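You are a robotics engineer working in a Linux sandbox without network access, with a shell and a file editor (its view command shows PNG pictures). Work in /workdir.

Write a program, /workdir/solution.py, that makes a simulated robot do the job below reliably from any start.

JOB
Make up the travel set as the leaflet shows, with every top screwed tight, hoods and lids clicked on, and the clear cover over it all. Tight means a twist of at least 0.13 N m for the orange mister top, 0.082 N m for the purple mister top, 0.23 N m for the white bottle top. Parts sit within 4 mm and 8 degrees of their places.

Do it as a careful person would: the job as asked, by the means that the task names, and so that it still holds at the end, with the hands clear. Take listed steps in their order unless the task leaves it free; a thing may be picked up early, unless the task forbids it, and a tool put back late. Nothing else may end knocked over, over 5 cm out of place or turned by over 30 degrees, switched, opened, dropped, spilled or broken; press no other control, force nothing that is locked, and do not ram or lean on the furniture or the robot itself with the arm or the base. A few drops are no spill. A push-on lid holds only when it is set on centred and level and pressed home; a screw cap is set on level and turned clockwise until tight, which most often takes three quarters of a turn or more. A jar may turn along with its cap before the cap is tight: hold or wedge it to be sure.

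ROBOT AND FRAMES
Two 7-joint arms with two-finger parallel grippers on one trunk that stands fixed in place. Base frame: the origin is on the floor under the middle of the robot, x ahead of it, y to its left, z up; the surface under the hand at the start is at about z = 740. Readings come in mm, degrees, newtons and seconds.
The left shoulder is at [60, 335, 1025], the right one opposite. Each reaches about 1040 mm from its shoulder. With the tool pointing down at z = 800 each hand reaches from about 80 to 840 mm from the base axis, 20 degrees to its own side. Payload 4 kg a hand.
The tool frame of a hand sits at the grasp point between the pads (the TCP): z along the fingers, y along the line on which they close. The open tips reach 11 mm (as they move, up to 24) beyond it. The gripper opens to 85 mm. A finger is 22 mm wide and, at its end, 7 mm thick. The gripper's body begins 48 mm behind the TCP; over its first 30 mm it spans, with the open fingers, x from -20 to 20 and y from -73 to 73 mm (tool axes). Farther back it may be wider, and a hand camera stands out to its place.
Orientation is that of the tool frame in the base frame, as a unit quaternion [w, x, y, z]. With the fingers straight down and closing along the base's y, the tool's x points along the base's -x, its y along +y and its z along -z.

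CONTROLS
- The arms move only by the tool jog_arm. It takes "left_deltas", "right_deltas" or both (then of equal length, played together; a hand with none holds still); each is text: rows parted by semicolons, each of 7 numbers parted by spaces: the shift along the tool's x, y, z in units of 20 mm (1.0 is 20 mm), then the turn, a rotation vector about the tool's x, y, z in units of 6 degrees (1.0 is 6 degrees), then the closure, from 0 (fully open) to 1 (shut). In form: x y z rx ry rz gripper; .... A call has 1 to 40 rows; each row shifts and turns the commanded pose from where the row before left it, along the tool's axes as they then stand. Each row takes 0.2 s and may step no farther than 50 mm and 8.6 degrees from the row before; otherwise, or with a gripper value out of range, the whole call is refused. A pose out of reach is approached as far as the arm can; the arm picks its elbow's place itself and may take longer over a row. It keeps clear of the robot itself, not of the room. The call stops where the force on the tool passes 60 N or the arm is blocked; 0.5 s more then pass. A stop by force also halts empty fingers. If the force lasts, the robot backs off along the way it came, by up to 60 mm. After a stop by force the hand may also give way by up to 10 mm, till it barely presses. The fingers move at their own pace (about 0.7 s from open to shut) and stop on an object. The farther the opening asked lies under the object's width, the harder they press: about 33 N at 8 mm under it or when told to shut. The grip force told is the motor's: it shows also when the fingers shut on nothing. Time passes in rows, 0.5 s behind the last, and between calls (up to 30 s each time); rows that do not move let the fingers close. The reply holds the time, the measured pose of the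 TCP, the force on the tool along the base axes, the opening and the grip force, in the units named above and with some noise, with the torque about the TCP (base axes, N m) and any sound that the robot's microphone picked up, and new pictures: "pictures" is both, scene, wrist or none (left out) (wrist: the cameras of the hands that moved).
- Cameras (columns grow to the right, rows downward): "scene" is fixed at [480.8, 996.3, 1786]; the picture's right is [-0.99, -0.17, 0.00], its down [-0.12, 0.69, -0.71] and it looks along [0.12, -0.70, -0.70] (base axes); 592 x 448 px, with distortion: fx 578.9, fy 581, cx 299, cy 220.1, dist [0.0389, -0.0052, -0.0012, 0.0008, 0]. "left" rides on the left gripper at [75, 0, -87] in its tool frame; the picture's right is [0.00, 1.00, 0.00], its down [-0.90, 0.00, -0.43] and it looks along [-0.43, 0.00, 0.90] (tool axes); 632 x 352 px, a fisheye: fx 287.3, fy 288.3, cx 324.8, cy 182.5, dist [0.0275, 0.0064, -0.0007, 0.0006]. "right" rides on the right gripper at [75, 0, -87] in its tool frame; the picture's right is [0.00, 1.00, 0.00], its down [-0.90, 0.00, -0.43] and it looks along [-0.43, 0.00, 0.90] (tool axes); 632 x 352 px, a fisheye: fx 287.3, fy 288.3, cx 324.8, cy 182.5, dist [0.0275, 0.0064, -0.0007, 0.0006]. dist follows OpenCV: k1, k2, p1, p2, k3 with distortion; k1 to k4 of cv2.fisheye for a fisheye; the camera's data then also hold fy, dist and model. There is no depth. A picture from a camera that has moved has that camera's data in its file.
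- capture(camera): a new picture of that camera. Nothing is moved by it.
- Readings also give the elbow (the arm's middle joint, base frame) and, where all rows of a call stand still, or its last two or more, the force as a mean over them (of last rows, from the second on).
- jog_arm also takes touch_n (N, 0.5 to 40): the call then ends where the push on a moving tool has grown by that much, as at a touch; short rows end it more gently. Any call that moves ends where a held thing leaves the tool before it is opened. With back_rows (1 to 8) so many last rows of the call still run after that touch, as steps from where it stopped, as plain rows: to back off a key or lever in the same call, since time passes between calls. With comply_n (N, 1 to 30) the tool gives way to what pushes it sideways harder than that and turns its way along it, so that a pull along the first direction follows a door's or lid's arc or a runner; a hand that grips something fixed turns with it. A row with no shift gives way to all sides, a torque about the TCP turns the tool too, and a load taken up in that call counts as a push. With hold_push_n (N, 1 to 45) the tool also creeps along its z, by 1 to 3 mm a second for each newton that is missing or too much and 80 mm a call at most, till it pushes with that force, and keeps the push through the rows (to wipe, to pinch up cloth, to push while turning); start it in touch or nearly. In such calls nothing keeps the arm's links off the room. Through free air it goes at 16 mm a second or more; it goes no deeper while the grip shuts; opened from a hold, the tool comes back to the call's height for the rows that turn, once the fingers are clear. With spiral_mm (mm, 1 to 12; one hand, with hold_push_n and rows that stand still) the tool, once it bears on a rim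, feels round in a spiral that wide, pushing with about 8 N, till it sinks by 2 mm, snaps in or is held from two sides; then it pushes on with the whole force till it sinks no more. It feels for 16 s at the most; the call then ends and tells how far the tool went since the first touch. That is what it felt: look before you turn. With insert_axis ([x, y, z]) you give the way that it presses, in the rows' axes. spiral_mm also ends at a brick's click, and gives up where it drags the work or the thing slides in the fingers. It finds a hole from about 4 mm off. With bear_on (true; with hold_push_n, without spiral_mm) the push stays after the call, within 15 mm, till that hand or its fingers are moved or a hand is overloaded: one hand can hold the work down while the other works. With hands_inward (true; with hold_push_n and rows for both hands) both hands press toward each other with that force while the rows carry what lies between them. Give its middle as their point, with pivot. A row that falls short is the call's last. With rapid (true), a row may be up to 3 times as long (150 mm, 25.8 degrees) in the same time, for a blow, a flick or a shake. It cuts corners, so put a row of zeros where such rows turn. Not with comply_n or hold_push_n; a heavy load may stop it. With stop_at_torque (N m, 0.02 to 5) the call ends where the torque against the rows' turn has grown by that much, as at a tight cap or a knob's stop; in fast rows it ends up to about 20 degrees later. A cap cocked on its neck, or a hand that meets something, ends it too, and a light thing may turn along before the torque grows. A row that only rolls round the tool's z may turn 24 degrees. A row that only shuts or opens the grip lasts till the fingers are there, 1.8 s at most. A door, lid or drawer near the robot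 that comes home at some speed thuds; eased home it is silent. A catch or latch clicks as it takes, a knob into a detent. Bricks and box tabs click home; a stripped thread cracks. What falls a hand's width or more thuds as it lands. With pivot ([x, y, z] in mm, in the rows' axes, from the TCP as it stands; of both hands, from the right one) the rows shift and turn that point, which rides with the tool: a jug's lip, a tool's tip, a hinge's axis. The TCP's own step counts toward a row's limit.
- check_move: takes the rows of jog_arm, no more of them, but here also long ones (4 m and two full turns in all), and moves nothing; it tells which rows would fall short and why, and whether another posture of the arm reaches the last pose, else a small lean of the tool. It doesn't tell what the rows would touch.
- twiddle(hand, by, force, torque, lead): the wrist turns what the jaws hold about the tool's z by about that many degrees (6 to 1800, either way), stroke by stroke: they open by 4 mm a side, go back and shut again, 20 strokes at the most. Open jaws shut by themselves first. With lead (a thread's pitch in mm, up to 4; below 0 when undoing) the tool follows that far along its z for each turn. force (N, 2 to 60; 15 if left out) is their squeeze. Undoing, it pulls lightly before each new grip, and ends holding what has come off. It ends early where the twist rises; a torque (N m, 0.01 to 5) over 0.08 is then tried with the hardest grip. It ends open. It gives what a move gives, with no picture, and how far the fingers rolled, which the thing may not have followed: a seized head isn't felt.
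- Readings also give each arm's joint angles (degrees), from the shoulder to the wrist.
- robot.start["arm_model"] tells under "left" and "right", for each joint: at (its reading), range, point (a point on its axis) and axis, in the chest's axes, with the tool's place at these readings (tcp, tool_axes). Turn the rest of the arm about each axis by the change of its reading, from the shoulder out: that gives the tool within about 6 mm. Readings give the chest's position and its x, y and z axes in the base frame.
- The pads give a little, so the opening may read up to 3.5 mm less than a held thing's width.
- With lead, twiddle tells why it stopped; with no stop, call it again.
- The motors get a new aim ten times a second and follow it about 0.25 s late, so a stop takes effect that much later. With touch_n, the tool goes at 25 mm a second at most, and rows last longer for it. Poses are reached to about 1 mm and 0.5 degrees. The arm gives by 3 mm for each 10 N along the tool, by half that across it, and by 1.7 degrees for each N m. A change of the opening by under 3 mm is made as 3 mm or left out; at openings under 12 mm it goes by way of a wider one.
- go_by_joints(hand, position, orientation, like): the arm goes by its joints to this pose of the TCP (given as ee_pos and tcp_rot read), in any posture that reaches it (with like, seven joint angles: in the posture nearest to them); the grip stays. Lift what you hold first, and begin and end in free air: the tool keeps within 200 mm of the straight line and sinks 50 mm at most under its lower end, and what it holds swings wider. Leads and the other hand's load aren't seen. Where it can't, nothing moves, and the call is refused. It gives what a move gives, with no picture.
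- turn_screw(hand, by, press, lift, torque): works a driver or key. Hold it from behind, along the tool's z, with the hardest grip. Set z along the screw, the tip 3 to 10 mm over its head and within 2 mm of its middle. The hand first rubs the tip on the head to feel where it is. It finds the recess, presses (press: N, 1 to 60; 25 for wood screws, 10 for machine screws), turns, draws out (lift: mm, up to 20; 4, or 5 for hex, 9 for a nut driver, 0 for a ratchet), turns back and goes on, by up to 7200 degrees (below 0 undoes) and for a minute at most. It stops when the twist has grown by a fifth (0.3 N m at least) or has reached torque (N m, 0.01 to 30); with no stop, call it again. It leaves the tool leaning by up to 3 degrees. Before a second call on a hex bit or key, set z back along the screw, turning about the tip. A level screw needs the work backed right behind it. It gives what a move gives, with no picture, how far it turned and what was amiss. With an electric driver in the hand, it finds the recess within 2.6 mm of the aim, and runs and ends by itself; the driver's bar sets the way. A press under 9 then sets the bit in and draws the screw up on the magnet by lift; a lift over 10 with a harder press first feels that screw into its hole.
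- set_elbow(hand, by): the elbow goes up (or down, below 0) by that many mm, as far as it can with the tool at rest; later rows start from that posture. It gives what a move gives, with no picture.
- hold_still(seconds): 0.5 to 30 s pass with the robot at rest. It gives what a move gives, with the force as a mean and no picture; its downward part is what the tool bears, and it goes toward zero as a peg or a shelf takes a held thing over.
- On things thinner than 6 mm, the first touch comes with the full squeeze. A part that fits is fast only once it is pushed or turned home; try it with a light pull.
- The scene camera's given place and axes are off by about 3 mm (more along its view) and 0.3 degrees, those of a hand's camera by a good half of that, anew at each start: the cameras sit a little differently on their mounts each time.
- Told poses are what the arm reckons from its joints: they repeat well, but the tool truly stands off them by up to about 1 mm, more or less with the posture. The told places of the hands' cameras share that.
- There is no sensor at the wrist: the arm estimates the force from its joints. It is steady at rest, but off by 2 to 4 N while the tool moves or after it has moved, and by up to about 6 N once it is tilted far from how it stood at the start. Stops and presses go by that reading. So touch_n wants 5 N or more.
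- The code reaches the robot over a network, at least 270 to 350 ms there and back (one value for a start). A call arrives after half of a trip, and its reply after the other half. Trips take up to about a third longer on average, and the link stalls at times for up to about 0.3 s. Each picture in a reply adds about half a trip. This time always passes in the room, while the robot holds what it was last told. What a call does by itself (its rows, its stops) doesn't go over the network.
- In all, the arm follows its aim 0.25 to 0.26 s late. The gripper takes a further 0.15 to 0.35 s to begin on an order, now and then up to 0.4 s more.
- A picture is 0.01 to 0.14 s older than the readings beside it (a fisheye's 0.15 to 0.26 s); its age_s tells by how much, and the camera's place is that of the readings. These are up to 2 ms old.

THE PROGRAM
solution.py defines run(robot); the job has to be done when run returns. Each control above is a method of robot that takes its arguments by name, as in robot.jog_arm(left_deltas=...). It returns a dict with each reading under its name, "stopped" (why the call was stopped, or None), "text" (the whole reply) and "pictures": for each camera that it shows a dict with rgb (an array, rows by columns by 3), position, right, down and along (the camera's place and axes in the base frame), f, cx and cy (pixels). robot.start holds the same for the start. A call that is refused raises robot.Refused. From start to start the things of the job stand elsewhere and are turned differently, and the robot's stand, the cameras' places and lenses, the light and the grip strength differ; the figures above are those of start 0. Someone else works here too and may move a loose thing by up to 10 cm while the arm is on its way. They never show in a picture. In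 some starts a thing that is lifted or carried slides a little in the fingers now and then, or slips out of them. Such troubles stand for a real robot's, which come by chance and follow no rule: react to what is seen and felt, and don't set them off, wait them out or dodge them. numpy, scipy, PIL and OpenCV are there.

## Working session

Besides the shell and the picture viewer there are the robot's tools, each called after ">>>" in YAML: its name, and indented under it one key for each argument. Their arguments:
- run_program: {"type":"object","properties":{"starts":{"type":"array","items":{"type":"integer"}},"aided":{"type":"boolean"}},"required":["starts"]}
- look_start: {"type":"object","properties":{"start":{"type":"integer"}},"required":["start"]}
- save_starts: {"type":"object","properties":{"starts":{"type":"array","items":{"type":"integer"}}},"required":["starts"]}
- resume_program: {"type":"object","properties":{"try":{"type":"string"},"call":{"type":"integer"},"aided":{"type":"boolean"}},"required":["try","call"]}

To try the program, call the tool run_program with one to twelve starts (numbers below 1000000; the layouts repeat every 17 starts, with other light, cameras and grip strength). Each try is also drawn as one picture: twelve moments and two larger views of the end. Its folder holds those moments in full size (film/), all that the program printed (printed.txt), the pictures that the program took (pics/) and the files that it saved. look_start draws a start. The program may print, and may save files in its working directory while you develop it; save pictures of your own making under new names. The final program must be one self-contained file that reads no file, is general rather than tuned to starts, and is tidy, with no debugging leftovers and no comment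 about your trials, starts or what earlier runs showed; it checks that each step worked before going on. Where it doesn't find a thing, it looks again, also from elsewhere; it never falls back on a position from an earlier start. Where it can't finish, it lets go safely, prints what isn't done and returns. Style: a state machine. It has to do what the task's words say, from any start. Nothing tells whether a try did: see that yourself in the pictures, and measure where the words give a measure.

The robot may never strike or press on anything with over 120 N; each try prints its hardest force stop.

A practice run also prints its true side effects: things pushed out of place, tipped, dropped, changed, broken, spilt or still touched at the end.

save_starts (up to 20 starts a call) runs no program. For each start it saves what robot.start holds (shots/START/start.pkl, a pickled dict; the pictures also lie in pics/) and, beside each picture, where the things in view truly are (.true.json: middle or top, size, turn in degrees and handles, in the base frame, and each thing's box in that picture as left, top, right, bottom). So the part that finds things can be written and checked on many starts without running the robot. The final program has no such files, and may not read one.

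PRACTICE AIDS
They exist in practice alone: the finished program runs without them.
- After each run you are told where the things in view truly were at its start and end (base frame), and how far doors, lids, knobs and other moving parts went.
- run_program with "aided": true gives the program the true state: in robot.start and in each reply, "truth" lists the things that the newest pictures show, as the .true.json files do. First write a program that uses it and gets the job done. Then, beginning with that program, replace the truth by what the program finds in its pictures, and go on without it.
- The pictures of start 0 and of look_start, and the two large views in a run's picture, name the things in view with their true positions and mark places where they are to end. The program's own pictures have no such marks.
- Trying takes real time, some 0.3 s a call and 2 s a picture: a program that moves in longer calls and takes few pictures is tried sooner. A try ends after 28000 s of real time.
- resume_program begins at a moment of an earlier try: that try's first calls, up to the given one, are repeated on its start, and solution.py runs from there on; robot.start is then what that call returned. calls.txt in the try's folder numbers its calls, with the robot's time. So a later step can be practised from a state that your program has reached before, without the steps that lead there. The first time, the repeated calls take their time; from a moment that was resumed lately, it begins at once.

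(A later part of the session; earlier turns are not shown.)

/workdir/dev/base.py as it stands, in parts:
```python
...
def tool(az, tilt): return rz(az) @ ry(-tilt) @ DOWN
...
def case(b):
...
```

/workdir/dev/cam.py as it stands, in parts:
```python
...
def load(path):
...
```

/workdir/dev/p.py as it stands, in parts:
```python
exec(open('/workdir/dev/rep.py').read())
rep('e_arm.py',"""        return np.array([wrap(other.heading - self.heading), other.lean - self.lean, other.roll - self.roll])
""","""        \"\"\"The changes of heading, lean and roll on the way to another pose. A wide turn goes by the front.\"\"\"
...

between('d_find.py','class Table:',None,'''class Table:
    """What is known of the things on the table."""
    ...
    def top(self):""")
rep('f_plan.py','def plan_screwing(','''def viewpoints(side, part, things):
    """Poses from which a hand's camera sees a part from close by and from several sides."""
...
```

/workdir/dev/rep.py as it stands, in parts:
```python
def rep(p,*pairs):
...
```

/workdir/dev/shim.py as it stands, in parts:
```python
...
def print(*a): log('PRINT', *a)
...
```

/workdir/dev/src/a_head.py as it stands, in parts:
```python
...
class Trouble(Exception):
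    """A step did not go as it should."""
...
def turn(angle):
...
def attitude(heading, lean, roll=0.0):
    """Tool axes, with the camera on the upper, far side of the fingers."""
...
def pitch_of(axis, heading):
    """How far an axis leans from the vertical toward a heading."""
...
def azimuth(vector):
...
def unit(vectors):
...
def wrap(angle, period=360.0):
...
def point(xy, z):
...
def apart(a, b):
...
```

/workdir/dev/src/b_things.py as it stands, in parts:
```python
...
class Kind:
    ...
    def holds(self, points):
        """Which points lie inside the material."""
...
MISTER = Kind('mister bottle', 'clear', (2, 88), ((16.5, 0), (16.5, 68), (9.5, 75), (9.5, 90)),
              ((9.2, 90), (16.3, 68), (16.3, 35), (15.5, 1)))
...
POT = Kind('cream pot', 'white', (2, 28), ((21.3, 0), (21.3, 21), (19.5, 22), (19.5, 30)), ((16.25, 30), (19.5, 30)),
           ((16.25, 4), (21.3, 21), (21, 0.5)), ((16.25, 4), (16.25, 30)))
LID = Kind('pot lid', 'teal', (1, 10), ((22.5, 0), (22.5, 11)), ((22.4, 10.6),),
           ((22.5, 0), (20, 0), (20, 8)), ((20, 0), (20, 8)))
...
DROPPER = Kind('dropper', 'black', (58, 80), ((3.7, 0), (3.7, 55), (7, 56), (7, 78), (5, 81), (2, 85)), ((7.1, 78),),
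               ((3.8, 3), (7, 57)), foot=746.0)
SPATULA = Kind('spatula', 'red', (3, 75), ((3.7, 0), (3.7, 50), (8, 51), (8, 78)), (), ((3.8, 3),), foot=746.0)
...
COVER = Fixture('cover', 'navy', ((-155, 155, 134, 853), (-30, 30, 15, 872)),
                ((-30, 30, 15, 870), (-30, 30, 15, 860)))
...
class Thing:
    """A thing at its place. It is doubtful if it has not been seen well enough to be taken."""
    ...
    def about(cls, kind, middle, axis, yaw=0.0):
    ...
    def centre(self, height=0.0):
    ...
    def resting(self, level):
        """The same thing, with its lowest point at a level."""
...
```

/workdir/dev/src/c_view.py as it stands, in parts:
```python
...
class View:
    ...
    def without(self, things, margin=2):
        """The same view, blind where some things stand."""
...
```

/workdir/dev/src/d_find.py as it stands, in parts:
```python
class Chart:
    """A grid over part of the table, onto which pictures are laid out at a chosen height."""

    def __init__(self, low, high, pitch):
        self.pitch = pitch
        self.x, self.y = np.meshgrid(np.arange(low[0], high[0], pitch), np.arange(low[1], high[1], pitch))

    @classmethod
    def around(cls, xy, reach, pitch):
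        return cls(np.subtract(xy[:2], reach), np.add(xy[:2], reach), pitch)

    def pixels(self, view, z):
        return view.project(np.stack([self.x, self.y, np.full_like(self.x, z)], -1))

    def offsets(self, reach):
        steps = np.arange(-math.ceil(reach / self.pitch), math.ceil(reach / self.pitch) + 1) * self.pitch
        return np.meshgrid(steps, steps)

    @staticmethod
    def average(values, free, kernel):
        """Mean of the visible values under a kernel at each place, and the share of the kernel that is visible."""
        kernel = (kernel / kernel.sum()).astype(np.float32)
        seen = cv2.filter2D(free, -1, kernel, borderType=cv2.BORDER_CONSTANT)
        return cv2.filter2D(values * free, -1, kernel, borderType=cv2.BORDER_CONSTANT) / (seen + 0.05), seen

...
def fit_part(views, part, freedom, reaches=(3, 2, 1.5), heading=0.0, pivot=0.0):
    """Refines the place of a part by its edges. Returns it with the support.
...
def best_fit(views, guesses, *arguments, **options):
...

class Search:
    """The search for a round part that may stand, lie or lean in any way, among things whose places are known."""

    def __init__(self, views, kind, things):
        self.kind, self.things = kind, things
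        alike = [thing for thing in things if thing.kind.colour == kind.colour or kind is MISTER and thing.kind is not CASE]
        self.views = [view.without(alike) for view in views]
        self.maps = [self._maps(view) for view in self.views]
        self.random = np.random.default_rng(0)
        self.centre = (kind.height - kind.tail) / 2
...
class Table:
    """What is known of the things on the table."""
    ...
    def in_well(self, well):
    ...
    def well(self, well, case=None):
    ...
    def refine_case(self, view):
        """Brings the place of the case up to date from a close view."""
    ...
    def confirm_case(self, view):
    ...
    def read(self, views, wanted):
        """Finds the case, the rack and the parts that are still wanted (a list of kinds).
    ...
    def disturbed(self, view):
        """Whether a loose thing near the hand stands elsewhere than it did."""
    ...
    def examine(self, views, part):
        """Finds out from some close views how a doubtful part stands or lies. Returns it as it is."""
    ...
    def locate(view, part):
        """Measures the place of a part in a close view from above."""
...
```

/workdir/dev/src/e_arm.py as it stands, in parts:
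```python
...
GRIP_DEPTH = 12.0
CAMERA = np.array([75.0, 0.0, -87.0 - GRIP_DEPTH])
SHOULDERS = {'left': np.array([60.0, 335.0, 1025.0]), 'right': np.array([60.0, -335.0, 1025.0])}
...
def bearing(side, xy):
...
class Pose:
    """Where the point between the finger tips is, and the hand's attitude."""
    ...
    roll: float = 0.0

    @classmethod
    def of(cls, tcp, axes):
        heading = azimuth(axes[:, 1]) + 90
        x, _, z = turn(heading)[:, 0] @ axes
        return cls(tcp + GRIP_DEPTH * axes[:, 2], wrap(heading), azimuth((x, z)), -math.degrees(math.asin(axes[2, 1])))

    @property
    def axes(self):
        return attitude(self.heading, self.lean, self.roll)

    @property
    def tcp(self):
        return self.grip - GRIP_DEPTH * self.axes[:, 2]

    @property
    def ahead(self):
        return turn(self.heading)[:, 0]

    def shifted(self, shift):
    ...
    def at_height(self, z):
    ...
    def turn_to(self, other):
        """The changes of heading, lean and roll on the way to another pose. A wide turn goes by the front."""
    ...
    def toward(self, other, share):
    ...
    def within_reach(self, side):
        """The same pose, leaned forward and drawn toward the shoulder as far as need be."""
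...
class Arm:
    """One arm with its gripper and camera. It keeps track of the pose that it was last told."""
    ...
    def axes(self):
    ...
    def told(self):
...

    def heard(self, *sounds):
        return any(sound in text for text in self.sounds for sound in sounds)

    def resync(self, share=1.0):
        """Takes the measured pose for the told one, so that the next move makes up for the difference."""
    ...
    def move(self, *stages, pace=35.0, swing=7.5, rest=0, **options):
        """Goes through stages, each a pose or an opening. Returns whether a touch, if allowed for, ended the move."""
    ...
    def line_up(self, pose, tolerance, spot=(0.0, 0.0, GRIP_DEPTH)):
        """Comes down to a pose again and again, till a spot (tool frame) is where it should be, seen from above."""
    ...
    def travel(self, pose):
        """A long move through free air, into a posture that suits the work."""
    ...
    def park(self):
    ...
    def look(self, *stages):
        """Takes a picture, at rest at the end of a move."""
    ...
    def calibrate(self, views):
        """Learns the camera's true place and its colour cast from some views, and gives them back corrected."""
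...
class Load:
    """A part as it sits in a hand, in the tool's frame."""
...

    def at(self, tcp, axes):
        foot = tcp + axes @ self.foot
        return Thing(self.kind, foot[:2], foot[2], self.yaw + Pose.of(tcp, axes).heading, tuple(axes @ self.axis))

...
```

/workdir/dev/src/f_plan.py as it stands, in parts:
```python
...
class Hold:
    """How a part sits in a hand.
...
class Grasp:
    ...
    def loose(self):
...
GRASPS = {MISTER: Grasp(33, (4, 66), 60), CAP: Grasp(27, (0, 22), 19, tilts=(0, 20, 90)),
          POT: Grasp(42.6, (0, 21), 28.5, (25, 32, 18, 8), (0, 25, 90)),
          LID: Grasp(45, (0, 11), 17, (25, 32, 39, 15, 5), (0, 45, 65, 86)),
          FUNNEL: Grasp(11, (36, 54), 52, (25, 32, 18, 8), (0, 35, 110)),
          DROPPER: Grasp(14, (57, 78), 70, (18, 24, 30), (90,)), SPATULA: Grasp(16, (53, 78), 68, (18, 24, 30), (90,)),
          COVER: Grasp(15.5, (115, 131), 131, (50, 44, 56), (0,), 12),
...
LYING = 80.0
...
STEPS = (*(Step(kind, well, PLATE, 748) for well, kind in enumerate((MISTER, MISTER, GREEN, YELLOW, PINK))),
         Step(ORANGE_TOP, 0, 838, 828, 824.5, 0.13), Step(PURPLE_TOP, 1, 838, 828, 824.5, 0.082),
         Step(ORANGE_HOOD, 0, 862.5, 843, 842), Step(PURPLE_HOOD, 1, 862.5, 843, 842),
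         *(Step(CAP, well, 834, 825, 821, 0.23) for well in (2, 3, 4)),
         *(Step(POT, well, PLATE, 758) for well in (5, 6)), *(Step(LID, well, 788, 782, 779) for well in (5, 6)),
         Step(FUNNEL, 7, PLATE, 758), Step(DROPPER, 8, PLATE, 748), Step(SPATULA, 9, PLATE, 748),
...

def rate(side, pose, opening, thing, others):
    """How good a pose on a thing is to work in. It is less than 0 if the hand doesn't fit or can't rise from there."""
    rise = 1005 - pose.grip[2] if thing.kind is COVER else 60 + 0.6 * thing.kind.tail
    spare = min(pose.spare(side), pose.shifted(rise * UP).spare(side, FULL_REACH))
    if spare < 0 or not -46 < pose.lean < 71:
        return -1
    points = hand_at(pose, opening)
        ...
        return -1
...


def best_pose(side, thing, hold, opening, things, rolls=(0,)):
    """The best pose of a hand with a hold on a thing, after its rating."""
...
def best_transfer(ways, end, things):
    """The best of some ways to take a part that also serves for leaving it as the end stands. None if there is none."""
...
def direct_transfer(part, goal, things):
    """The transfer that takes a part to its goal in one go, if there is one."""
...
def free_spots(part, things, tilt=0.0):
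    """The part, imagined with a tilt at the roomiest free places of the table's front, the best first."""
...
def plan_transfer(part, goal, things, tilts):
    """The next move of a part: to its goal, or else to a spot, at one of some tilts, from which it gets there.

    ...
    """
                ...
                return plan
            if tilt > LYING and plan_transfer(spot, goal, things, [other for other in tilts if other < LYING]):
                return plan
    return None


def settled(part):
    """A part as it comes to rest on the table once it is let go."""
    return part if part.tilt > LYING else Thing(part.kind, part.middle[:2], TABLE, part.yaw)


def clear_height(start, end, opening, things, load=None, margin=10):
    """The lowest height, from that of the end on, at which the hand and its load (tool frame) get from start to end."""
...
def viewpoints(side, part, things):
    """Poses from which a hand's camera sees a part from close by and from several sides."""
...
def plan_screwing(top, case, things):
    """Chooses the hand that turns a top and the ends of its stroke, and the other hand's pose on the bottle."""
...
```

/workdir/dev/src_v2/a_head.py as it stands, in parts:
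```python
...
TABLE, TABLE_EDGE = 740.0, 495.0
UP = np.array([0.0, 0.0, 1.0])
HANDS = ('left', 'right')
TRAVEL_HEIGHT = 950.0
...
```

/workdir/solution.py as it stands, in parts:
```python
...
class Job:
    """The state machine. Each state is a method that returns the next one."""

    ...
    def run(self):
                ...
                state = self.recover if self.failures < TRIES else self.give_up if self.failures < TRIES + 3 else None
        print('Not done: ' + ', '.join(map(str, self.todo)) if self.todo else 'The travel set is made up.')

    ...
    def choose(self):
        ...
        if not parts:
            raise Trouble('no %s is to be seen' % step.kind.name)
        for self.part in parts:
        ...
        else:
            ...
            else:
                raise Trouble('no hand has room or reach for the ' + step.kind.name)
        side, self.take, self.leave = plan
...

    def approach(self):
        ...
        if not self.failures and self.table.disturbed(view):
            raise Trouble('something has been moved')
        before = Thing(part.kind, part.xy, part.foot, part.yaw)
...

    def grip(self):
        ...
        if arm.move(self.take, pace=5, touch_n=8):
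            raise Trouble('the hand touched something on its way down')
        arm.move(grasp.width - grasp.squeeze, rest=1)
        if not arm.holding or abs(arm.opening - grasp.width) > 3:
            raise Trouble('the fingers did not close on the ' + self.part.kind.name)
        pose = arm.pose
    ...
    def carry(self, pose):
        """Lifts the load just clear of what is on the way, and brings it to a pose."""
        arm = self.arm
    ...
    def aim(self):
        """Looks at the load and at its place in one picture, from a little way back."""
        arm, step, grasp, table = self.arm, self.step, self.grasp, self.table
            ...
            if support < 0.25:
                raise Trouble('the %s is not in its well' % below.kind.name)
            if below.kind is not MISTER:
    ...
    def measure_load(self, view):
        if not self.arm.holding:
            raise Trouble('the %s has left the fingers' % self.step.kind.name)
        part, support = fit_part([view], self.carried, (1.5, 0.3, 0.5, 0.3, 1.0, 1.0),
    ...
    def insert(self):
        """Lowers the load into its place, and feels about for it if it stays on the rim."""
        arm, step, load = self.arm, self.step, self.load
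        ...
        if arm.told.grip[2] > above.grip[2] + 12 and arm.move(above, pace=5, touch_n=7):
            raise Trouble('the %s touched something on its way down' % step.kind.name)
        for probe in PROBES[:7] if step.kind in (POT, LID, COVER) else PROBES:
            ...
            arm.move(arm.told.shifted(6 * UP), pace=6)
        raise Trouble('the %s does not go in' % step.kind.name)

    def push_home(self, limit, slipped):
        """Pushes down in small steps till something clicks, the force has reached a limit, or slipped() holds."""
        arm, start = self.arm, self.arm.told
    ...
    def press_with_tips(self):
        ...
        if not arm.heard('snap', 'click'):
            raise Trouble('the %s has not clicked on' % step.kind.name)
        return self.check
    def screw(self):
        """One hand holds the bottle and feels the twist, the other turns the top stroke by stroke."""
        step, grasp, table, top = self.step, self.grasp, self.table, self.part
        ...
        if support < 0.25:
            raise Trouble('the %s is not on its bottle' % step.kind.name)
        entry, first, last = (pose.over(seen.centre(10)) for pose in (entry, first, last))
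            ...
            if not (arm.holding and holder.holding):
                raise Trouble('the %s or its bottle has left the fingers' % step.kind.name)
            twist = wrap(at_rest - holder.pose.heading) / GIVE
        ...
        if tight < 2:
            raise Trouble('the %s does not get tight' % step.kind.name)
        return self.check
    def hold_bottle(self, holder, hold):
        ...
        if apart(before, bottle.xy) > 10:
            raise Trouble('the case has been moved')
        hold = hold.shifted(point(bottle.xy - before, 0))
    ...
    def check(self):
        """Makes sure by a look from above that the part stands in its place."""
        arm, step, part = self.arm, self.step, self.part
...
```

```bash
cd /workdir; cat > dev/src/g_job.py <<'EOF'


# ----------------------------------------------------------------------------------------------- the job

# Where the cameras go to see the whole table, and how that round is varied (shift, heading) when it is made again.
SURVEY = {'right': ((560, -330), (560, -100), (730, -100), (730, -330)),
          'left': ((560, 370), (560, 120), (730, 120), (730, 370))}
SURVEY_VARIANTS = (((0, 0), 0), ((25, 60), 12), ((-25, -60), -12))
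# Where a part is tried (ahead, aside) when it stays on the rim.
PROBES = [(0.0, 0.0)] + [radius * turn(360 * (i + 0.5 * ring) / count)[:2, 0]
                         for ring, (radius, count) in enumerate(((0.9, 6), (1.8, 10))) for i in range(count)]
# How often a step may go wrong, and how often it may be planned, before it is given up.
TRIES, ROUNDS = 8, 20
# Degrees by which a hand gives for each N m.
GIVE = 1.7


@dataclass
class Progress:
    """How far the step at hand has come, and what that has taken."""
    set_in: bool = False
    fast: bool = False
    turned: float = 0.0
    rounds: int = 0
    grips: int = 0
    misses: int = 0
    failures: int = 0


class Job:
    """The state machine. Each state is a method that returns the next one."""

    def __init__(self, robot):
        self.robot = robot
        reading = dict(robot.start)
        self.arms = {side: Arm(robot, side, reading) for side in HANDS}
        self.table = Table()
        self.todo, self.progress, self.surveys = list(STEPS), Progress(), 0
        self.arm = self.part = self.goal = self.plan = self.load = self.target = None

    @property
    def step(self):
        return self.todo[0]

    @property
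    def grasp(self):
        return GRASPS[self.step.kind]

    @property
    def carried(self):
        return self.load.at(self.arm.tcp, self.arm.axes)

    def other(self, arm):
        return self.arms['left' if arm.side == 'right' else 'right']

    def standing(self, foot, xy=None):
        """The step's part, imagined upright and in line with the case, at its well or at another place."""
        return Thing(self.step.kind, self.table.well(self.step.well) if xy is None else xy, foot, self.table.case.yaw)

    def leaving(self, thing):
        """The hand's pose in which the load is where a thing stands."""
        heading = self.plan.leave.heading
        if thing.kind in (COVER, SPATULA) and thing.upright:
            heading += wrap(thing.yaw - self.load.yaw - heading, 180)
        return self.load.pose(thing, heading)

    def run(self):
        state = self.survey
        while state:
            try:
                state = state()
            except (Trouble, self.robot.Refused) as trouble:
                print('%s: %s' % (state.__name__, trouble))
                self.progress.failures += 1
                left = TRIES - self.progress.failures
                state = self.recover if left > 0 else self.give_up if left > -3 else None
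        print('Not done: ' + ', '.join(map(str, self.todo)) if self.todo else 'The travel set is made up.')

    # Finding and taking a part.

    def survey(self):
        """Looks over the whole table."""
        shift, heading = SURVEY_VARIANTS[self.surveys % len(SURVEY_VARIANTS)]
        self.surveys += 1
        views = []
        for side, places in SURVEY.items():
            arm = self.arms[side]
            self.other(arm).park()
            camera = attitude(heading, 25) @ CAMERA
            poses = [Pose(point(np.add(xy, shift), 1040) - camera, heading, 25).within_reach(side) for xy in places]
            arm.travel(poses[0].at_height(TRAVEL_HEIGHT))
            seen = [arm.look(85, pose) for pose in poses]
            views += arm.calibrate(seen) if arm.white is None else seen
        self.table.read(views, [step.kind for step in self.todo[self.progress.set_in:]])
        return self.review if self.progress.set_in else self.choose

    def choose(self):
        """Picks the part for the step, and the hand and hold for it. A part that has gone astray comes first."""
        step, table, tilts = self.step, self.table, self.grasp.tilts
        self.progress.rounds += 1
        if self.progress.rounds > ROUNDS:
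            return self.give_up
        self.goal = self.standing(step.seat)
        parts = sorted((part for part in table.loose if part.kind is step.kind),
                       key=lambda part: (not part.doubtful, part.in_order, apart(part.xy, self.goal.xy)))
        if not parts:
            raise Trouble('no %s is to be seen' % step.kind.name)
        options = [(part, () if part.in_order else tilts) for part in parts]
        for self.part, by_way_of in options + [(part, tilts) for part in parts if part.in_order]:
            if self.part.doubtful:
                return self.inspect
            self.plan = plan_transfer(self.part, self.goal, table.things(self.part), by_way_of)
            if self.plan:
                self.arm = self.arms[self.plan.side]
                return self.approach
        raise Trouble('no hand has room or reach for the ' + step.kind.name)

    def inspect(self):
        """Looks at a doubtful part from close by. It may turn out to stand in its place."""
        step, table, middle = self.step, self.table, self.part.middle
        self.arm = arm = min(self.arms.values(), key=lambda arm: apart(middle, SHOULDERS[arm.side]))
        self.other(arm).park()
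        poses = viewpoints(arm.side, self.part, table.things())
        arm.travel(poses[0].at_height(max(TRAVEL_HEIGHT, poses[0].grip[2])))
        was_fast, self.progress.fast = self.progress.fast, False
        part, goal = table.examine([arm.look(85, pose) for pose in poses], self.part), self.standing(step.seat)
        turned = wrap(part.yaw - goal.yaw, 180) if step.kind is SPATULA else 0
        if apart(part.middle, goal.xy) > 4.5 or max(part.tilt, abs(turned)) > 10 or not -9 < part.foot - step.seat < 4.5:
            self.progress.turned = 0.0
            return self.choose
        table.loose.remove(part)
        self.note_set_in(was_fast)
        return self.done if self.progress.fast else self.fasten

    def approach(self):
        """Goes over the part and measures its place."""
        arm, part, plan, table = self.arm, self.part, self.plan, self.table
        self.other(arm).park()
        if part.kind is COVER and plan.end is self.goal:
            # The cover hides most of the case once it is in the hand.
            arm.travel(plan.leave.at_height(TRAVEL_HEIGHT).shifted(-90 * plan.leave.ahead))
            table.refine_case(arm.look(85))
        hover = plan.take.at_height(part.highest + 22)
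        sight = replace(hover, lean=float(np.clip(hover.lean, 5, 56)), roll=0.0)
        if sight.turn_to(hover).any():
            sight = sight.at_height(clear_height(sight, hover, self.grasp.wide, table.things(), margin=6))
        arm.travel(sight.at_height(max(TRAVEL_HEIGHT, sight.grip[2])))
        view = arm.look(self.grasp.wide)
        if not self.progress.failures and table.disturbed(view):
            raise Trouble('something has been moved')
        before = replace(part)
        table.locate(arm.look(sight.within_reach(arm.side)), part)
        if apart(before.xy, part.xy) > 5:
            return self.choose
        swing = wrap(azimuth(part.axis) - azimuth(before.axis)) if abs(part.tilt - 90) < 45 else part.yaw - before.yaw
        self.plan = replace(plan, take=plan.hold.pose(part, plan.take.heading + swing, plan.take.roll))
        return self.grip

    def grip(self):
        arm, grasp, part, take = self.arm, self.grasp, self.part, self.plan.take
        part.doubtful = True
        arm.line_up(take.at_height(arm.told.grip[2] - 2), 1.2)
        if arm.move(take, pace=5, touch_n=8):
            raise Trouble('the hand touched something on its way down')
        arm.move(grasp.width - grasp.squeeze, rest=1)
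        if not arm.holding or abs(arm.opening - grasp.width) > 3:
            raise Trouble('the fingers did not close on the ' + part.kind.name)
        self.load = Load.gripped(part, arm.pose)
        self.table.loose.remove(part)
        self.progress.grips, self.progress.misses = self.progress.grips + 1, 0
        return self.aim if self.plan.end is self.goal else self.set_down

    # Bringing it to its place.

    def carry(self, pose):
        """Lifts the load just clear of what is on the way, and brings it to a pose."""
        arm = self.arm
        arm.resync()
        start = arm.told
        height = max(start.grip[2], clear_height(start, pose, arm.opening, self.table.things(), self.load.surface))
        way = [start.toward(pose, share).at_height(height).within_reach(arm.side) for share in np.linspace(0, 1, 5)]
        lift, out, over = (end.at_height(min(height, end.grip[2] + rise))
                           for end, rise in ((start, 30), (start, straight_rise(self.load.kind)), (pose, 30)))
        arm.move(lift, pace=10)
        arm.move(out, *way, over, pose, pace=22, swing=5)

    def put_aside(self):
        """Finds a free place for the load, so that it can be taken anew."""
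        plan = plan_setting_down(self.arm.side, self.load, self.carried, self.standing(self.step.seat), self.table.things())
        if plan is None:
            return self.aim
        self.plan = plan
        return self.set_down

    def set_down(self):
        """Leaves the load on the table."""
        end = self.plan.end
        pose = self.leaving(end)
        self.carry(pose.shifted(15 * UP))
        self.arm.move(pose.shifted(-8 * UP), pace=2.5, touch_n=6)
        part = settled(self.carried) if end.tilt < LYING else self.carried.resting(TABLE)
        self.let_go()
        self.table.loose.append(replace(part, doubtful=not end.upright))
        return self.choose

    def aim(self):
        """Looks at the load and at its place in one picture, from a little way back."""
        arm, step, table = self.arm, self.step, self.table
        pose = over = self.leaving(self.standing(step.rim + step.kind.tail + 6))
        if step.kind is not COVER:
            drop = over.grip[2] + 122 - step.rim
            back = min(step.kind.radius, 20) + 4 + drop * max(0.12, step.kind.radius / 115)
            pose = replace(over, lean=min(over.lean, 44)).shifted(-back * over.ahead)
        self.carry(pose.at_height(clear_height(pose, over, arm.opening, table.things(), self.load.surface, 5)))
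        view, before = arm.look(), table.well(step.well)
        if self.measure_load(view) and self.progress.grips < 2 and step.kind.foot == TABLE and step.kind is not COVER:
            self.progress.grips += 1
            return self.put_aside
        if step.kind is COVER:
            table.confirm_case(view)
        else:
            view = view.without([self.carried])
            table.refine_case(view)
        self.target = table.well(step.well)
        if apart(self.target, before) > 12:
            return self.aim
        for below in table.in_well(step.well)[-1:]:
            if below.kind is not MISTER:
                seen, support = fit_part([view], below, (0.5, 0.5, 0.5, 2, 2, 0), (4, 3, 2, 1.5))
                if support < 0.25:
                    raise Trouble('the %s is not in its well' % below.kind.name)
                self.target = seen.top[:2]
        return self.insert

    def measure_load(self, view):
        """Measures how the load sits in the hand. Returns whether it has slid."""
        if not self.arm.holding:
            raise Trouble('the %s has left the fingers' % self.step.kind.name)
        part, slid = fit_held(view, self.carried)
        self.load = Load(part, view.tcp, view.tool)
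        return slid

    def insert(self):
        """Lowers the load into its place, and feels about for it if it stays on the rim."""
        arm, step = self.arm, self.step
        broad = step.kind in (POT, LID, COVER)
        arm.sounds.clear()
        above = self.leaving(self.standing(step.rim + 3, self.target))
        arm.line_up(above.at_height(arm.told.grip[2]), 1.0, self.load.foot)
        if arm.told.grip[2] > above.grip[2] + 12 and arm.move(above, pace=5, touch_n=7):
            raise Trouble('the %s touched something on its way down' % step.kind.name)
        for probe in PROBES[:7] if broad else PROBES:
            xy = self.target + turn(above.heading)[:2, :2] @ probe
            arm.line_up(self.leaving(self.standing(step.rim + 2.5, xy)), 0.35, self.load.foot)
            bottom = arm.told.shifted((step.seat - 3 - self.carried.foot) * UP)
            arm.move(bottom, pace=2.5, touch_n=6)
            if step.seat + 2.5 < self.carried.foot < step.rim - 3:
                arm.move(bottom.shifted(-8 * UP), pace=2.5, touch_n=9)
            if self.carried.foot < min(step.seat + 8, (step.seat + step.rim) / 2):
                return self.press if step.home and not step.twist else self.release
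            arm.move(arm.told.shifted(6 * UP), pace=6)
            if broad and fit_held(arm.look(), self.carried)[1]:
                raise Trouble('the %s has tipped in the fingers' % step.kind.name)
        raise Trouble('the %s does not go in' % step.kind.name)

    def push_home(self, limit, slipped):
        """Pushes down in small steps till something clicks, the force has reached a limit, or slipped() holds."""
        arm, start = self.arm, self.arm.told
        for depth in range(3, 70, 3):
            if arm.heard_click or arm.push > limit or slipped():
                break
            arm.move(start.shifted(-depth * (UP + 0.15 * start.ahead)), rest=2)
        arm.move(start, pace=8)

    def press(self):
        self.push_home(28, lambda: self.carried.foot < self.step.home - 3)
        return self.release

    def let_go(self):
        self.arm.resync()
        self.arm.move(self.grasp.loose, rest=1)
        self.load = None
        self.arm.move(self.arm.told.shifted(30 * UP), pace=10)

    def release(self):
        self.let_go()
        self.note_set_in(self.arm.heard_click and not self.step.twist)
        return self.check if self.progress.fast else self.fasten

    def note_set_in(self, fast):
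        self.part = self.standing(self.step.seat)
        self.table.placed.append((self.step.well, self.part))
        self.progress.set_in, self.progress.fast = True, fast or self.step.home is None

    # Making it fast.

    def fasten(self):
        return self.screw if self.step.twist else self.press_with_tips

    def press_with_tips(self):
        """Presses a hood or a lid home with the tips of the shut fingers."""
        part, things = self.part, self.table.things()
        hold = Hold(25, part.kind.height + 16)
        options = [(*best_pose(side, part, hold, 0, things), side) for side in HANDS]
        _, pose, side = max(options, key=lambda option: option[0])
        if pose is None:
            raise Trouble('no hand has room or reach for the ' + part.kind.name)
        self.arm = arm = self.arms[side]
        self.other(arm).park()
        arm.travel(pose.at_height(TRAVEL_HEIGHT))
        view = arm.look(self.grasp.wide, pose.at_height(part.top[2] + 30).within_reach(side))
        seen, _ = fit_part([view], part, (3, 3, 1, 1, 1, 0), (8, 5, 3, 2))
        pose = pose.over(seen.top).shifted(4.8 * pose.ahead)
        arm.move(0)
        arm.line_up(pose.at_height(part.top[2] + 24), 0.8)
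        arm.sounds.clear()
        arm.move(pose.at_height(part.top[2] + 8), pace=2.5, touch_n=6)
        self.push_home(52, lambda: arm.pose.grip[2] < part.top[2] + 6)
        arm.move(arm.told.shifted(15 * UP), self.grasp.wide)
        self.progress.fast = arm.heard_click
        if not self.progress.fast:
            raise Trouble('the %s has not clicked on' % part.kind.name)
        return self.check

    def screw(self):
        """One hand holds the bottle and feels the twist, the other turns the top stroke by stroke."""
        step, grasp, table, top = self.step, self.grasp, self.table, self.part
        side, first, last, hold = plan_screwing(top, table.case, table.things())
        self.arm = arm = self.arms[side]
        holder = self.other(arm)
        aside = first.heading - hold.heading
        entry = first.toward(last, np.clip((aside - math.copysign(95, aside)) / (first.heading - last.heading), 0, 1))
        holder.park()
        arm.travel(entry.at_height(1000).shifted(-200 * entry.ahead))
        self.hold_bottle(holder, hold)

        arm.move(grasp.wide, entry.at_height(TRAVEL_HEIGHT).within_reach(side))
        view = arm.look(entry.at_height(top.top[2] + 22).within_reach(side))
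        seen, support = fit_part([view], top, (3, 3, 1, 0.5, 0.5, 0), (8, 5, 3, 2))
        if support < 0.25:
            raise Trouble('the %s is not on its bottle' % step.kind.name)
        entry, first, last = (pose.over(seen.centre(10)) for pose in (entry, first, last))
        arm.resync()
        if arm.move(grasp.loose, entry, pace=5, touch_n=8):
            raise Trouble('the hand touched something on its way down')
        self.progress.fast = self.turn_tight(holder, first, last)

        arm.move(entry)
        arm.rise()
        arm.move(arm.told.shifted(-150 * entry.ahead + 40 * UP))
        holder.move(45, rest=1)
        holder.park()
        if not self.progress.fast:
            raise Trouble('the %s does not get tight' % step.kind.name)
        return self.check

    def hold_bottle(self, holder, hold):
        table = self.table
        bottle = table.in_well(self.step.well)[0]
        holder.travel(hold.at_height(TRAVEL_HEIGHT).shifted(-60 * hold.ahead))
        before = bottle.xy
        table.refine_case(holder.look(85, hold.at_height(900).shifted(-40 * hold.ahead)))
        if apart(before, bottle.xy) > 10:
            raise Trouble('the case has been moved')
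        hold = hold.shifted(point(bottle.xy - before, 0))
        width = GRASPS[bottle.kind].width
        holder.move(width + 9)
        holder.line_up(hold.at_height(885), 0.8)
        if holder.move(hold, pace=5, touch_n=8):
            raise Trouble('the hand touched something on its way down')
        holder.move(width - 9, rest=1)
        if not holder.holding:
            raise Trouble('the fingers did not close on the ' + bottle.kind.name)

    def turn_tight(self, holder, first, last):
        """Makes strokes till two in a row have twisted the holding hand hard enough. Returns whether they did."""
        arm, step, grasp, progress = self.arm, self.step, self.grasp, self.progress
        at_rest, stroke, twists, tight = holder.pose.heading, first.heading - last.heading, [], 0
        while len(twists) * stroke < 800 and tight < 2:
            sunk = (step.seat - step.home) * min(1.0, progress.turned / 450) * UP
            arm.move(grasp.loose, first.shifted(-sunk))
            arm.resync(0.6)
            arm.move(first.shifted(-sunk), grasp.width - grasp.squeeze, first.shifted(-sunk - 3 * UP),
                     last.shifted(-sunk - 4 * UP), swing=6, rest=2)
            if not (arm.holding and holder.holding):
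                raise Trouble('the %s or its bottle has left the fingers' % step.kind.name)
            progress.turned += stroke
            twists.append(wrap(at_rest - holder.pose.heading) / GIVE)
            twist = twists[-1] - min(0.0, np.median(twists))
            tight = tight + 1 if twist > max(1.25 * step.twist, 0.25) and progress.turned > 300 else 0
        arm.move(last.shifted(-sunk), grasp.loose)
        return tight == 2

    # Making sure.

    def check(self):
        """Makes sure by a look from above that the part stands in its place."""
        arm, step, part = self.arm, self.step, self.part
        part.foot = step.home or step.seat
        pose = Pose(point(part.xy, max(part.top[2] + 30, 900)), bearing(arm.side, part.xy), 37)
        if step.kind is COVER:
            pose = self.plan.leave.at_height(930)
            if arm.parked:
                self.other(arm).park()
                arm.travel(pose.at_height(TRAVEL_HEIGHT))
        arm.rise(pose.grip[2])
        view = arm.look(self.grasp.wide + 10, pose.within_reach(arm.side))
        if step.kind is not COVER:
            self.table.refine_case(view)
        if stands_in_place(view, part):
            return self.done
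        if step.kind is COVER:
            raise Trouble('the cover does not sit on the case')
        return self.review

    def review(self):
        """Has a closer look taken at a part that was set in, but may not have stayed there."""
        if self.step.kind is COVER:
            return self.check
        self.table.placed.pop()
        self.table.loose.append(self.part)
        self.part.doubtful, self.progress.set_in = True, False
        return self.inspect

    def done(self):
        print('done:', self.step)
        self.part.foot = self.step.home or self.step.seat
        self.todo.pop(0)
        self.progress = Progress()
        self.table.refuted.clear()
        return self.choose if self.todo else self.finish

    # After trouble, and at the end.

    def recover(self):
        if self.load and self.arm.holding:
            self.progress.misses += 1
            stands_well = self.step.kind.foot == TABLE and self.step.kind is not COVER
            again = self.plan.end is self.goal and self.progress.misses % (2 if stands_well else 3)
            return self.aim if again else self.put_aside
        self.load = None
        self.clear_hands()
        return self.survey

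    def clear_hands(self):
        for arm in sorted(self.arms.values(), key=lambda arm: -arm.pose.grip[2]):
            if not arm.parked:
                arm.resync()
                arm.move(arm.opening + 7 if arm.holding else max(arm.opening, arm.width), rest=1)
                arm.park()

    def give_up(self):
        if self.load and self.arm.holding:
            if self.put_aside() != self.set_down:
                self.plan = replace(self.plan, leave=self.plan.take, end=self.part)
            self.set_down()
        return self.finish

    def finish(self):
        self.clear_hands()


def run(robot):
    Job(robot).run()
EOF
python - <<'EOF'
exec(open('/workdir/dev/rep.py').read())
rep('e_arm.py',
'''    def heard(self, *sounds):
        return any(sound in text for text in self.sounds for sound in sounds)
''','''    @property
    def heard_click(self):
        return any('snap' in text or 'click' in text for text in self.sounds)
''',
'''    def at(self, tcp, axes):
''','''    @classmethod
    def gripped(cls, part, pose):
        """A part that the fingers have closed on, and so have brought into the plane midway between them."""
        across, axis = pose.axes[:, 1], np.array(part.axis)
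        middle = part.middle - across * (across @ (part.middle - pose.grip))
        yaw = pose.heading + 90 if part.kind is SPATULA else part.yaw
        return cls(Thing.about(part.kind, middle, unit(axis - across * (across @ axis)), yaw), pose.tcp, pose.axes)

    def at(self, tcp, axes):
''')
rep('f_plan.py',
'''def rate(side, pose, opening, thing, others):''','''def straight_rise(kind):
    """How far a part is lifted straight up, to come clear of its neighbours."""
    return 60 + 0.6 * kind.tail


def rate(side, pose, opening, thing, others):''',
'''else 60 + 0.6 * thing.kind.tail''','''else straight_rise(thing.kind)''',
'''            if tilt > LYING and plan_transfer(spot, goal, things, [other for other in tilts if other < LYING]):
                return plan
    return None
''','''            if tilt > LYING and plan_transfer(spot, goal, things, [other for other in tilts if other < LYING]):
                return plan
    return None
''',
'''def settled(part):
    """A part as it comes to rest on the table once it is let go."""
    return part if part.tilt > LYING else Thing(part.kind, part.middle[:2], TABLE, part.yaw)
''','''def plan_setting_down(side, load, part, goal, things):
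    """The transfer of a part that is in a hand to a spot from which it gets to its goal. None if there is none."""
    for spot in free_spots(part, things, GRASPS[part.kind].tilts[0]):
        plan = best_transfer([(0, 0, side, load, None)], spot, things)
        if plan and direct_transfer(spot, goal, things):
            return plan
    return None


def settled(part):
    """A tilted part as it stands on the table once it has fallen onto its foot."""
    return Thing(part.kind, part.middle[:2], TABLE, part.yaw)
''')
rep('d_find.py',
'''class Search:
''','''def fit_held(view, part):
    """Refines the place of a part that is in the camera's hand. Returns it, and whether it has slid in the fingers."""
    heading = azimuth(view.tool[:, 1]) + 90
    ahead, across, _ = turn(heading).T
    pivot = (view.tcp + GRIP_DEPTH * view.tool[:, 2] - part.centre()) @ part.axis
    near, support = fit_part([view], part, (1.5, 0.3, 0.5, 0.3, 1, 1), heading=heading, pivot=pivot)
    guesses = []
    for shift, pitch in itertools.product((-4, 0, 4), range(-18, 19, 6)):
        axis = Rotation.from_rotvec(pitch * across, degrees=True).apply(part.axis)
        foot = part.centre(pivot) + shift * ahead - pivot * axis
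        guesses.append(replace(part, xy=foot[:2], foot=foot[2], axis=tuple(axis)))
    far, better = best_fit([view], guesses, (1.5, 0.3, 0.5, 0.3, 3, 1), heading=heading, pivot=pivot)
    shift = (far.centre(pivot) - near.centre(pivot)) @ ahead
    pitch = pitch_of(far.axis, heading) - pitch_of(near.axis, heading)
    if better > max(0.3, support + 0.12) and (abs(shift) > 2 or abs(pitch) > 4):
        return far, True
    return near if support > 0.3 else part, False


def stands_in_place(view, part):
    """Whether a view from above shows a part where it should be. A thin one may lean a little in its well."""
    guesses, play = [part], 0
    if part.kind in (DROPPER, SPATULA):
        guesses += [replace(part, axis=tuple(-attitude(heading, 4)[:, 2])) for heading in range(0, 360, 60)]
        play = 4
    seen, support = best_fit([view], guesses, (2, 2, 0.5, 1, 1, 3), (5, 3, 2, 1.5), pivot=part.kind.height)
    return support > 0.25 and apart(seen.top, part.xy) < 5 + play


class Search:
''')
EOF
grep -n "GRIP_DEPTH" dev/src/*.py | head -20
```

```text
dev/src/d_find.py:156:    pivot = (view.tcp + GRIP_DEPTH * view.tool[:, 2] - part.centre()) @ part.axis
dev/src/e_arm.py:5:GRIP_DEPTH = 12.0
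dev/src/e_arm.py:6:CAMERA = np.array([75.0, 0.0, -87.0 - GRIP_DEPTH])
dev/src/e_arm.py:27:        return cls(tcp + GRIP_DEPTH * axes[:, 2], wrap(heading), azimuth((x, z)), -math.degrees(math.asin(axes[2, 1])))
dev/src/e_arm.py:35:        return self.grip - GRIP_DEPTH * self.axes[:, 2]
dev/src/e_arm.py:172:    def line_up(self, pose, tolerance, spot=(0.0, 0.0, GRIP_DEPTH)):
dev/src/e_arm.py:249:        return Pose(thing.centre() - attitude(heading, lean, roll) @ (self.foot - (0, 0, GRIP_DEPTH)), heading, lean, roll)
```

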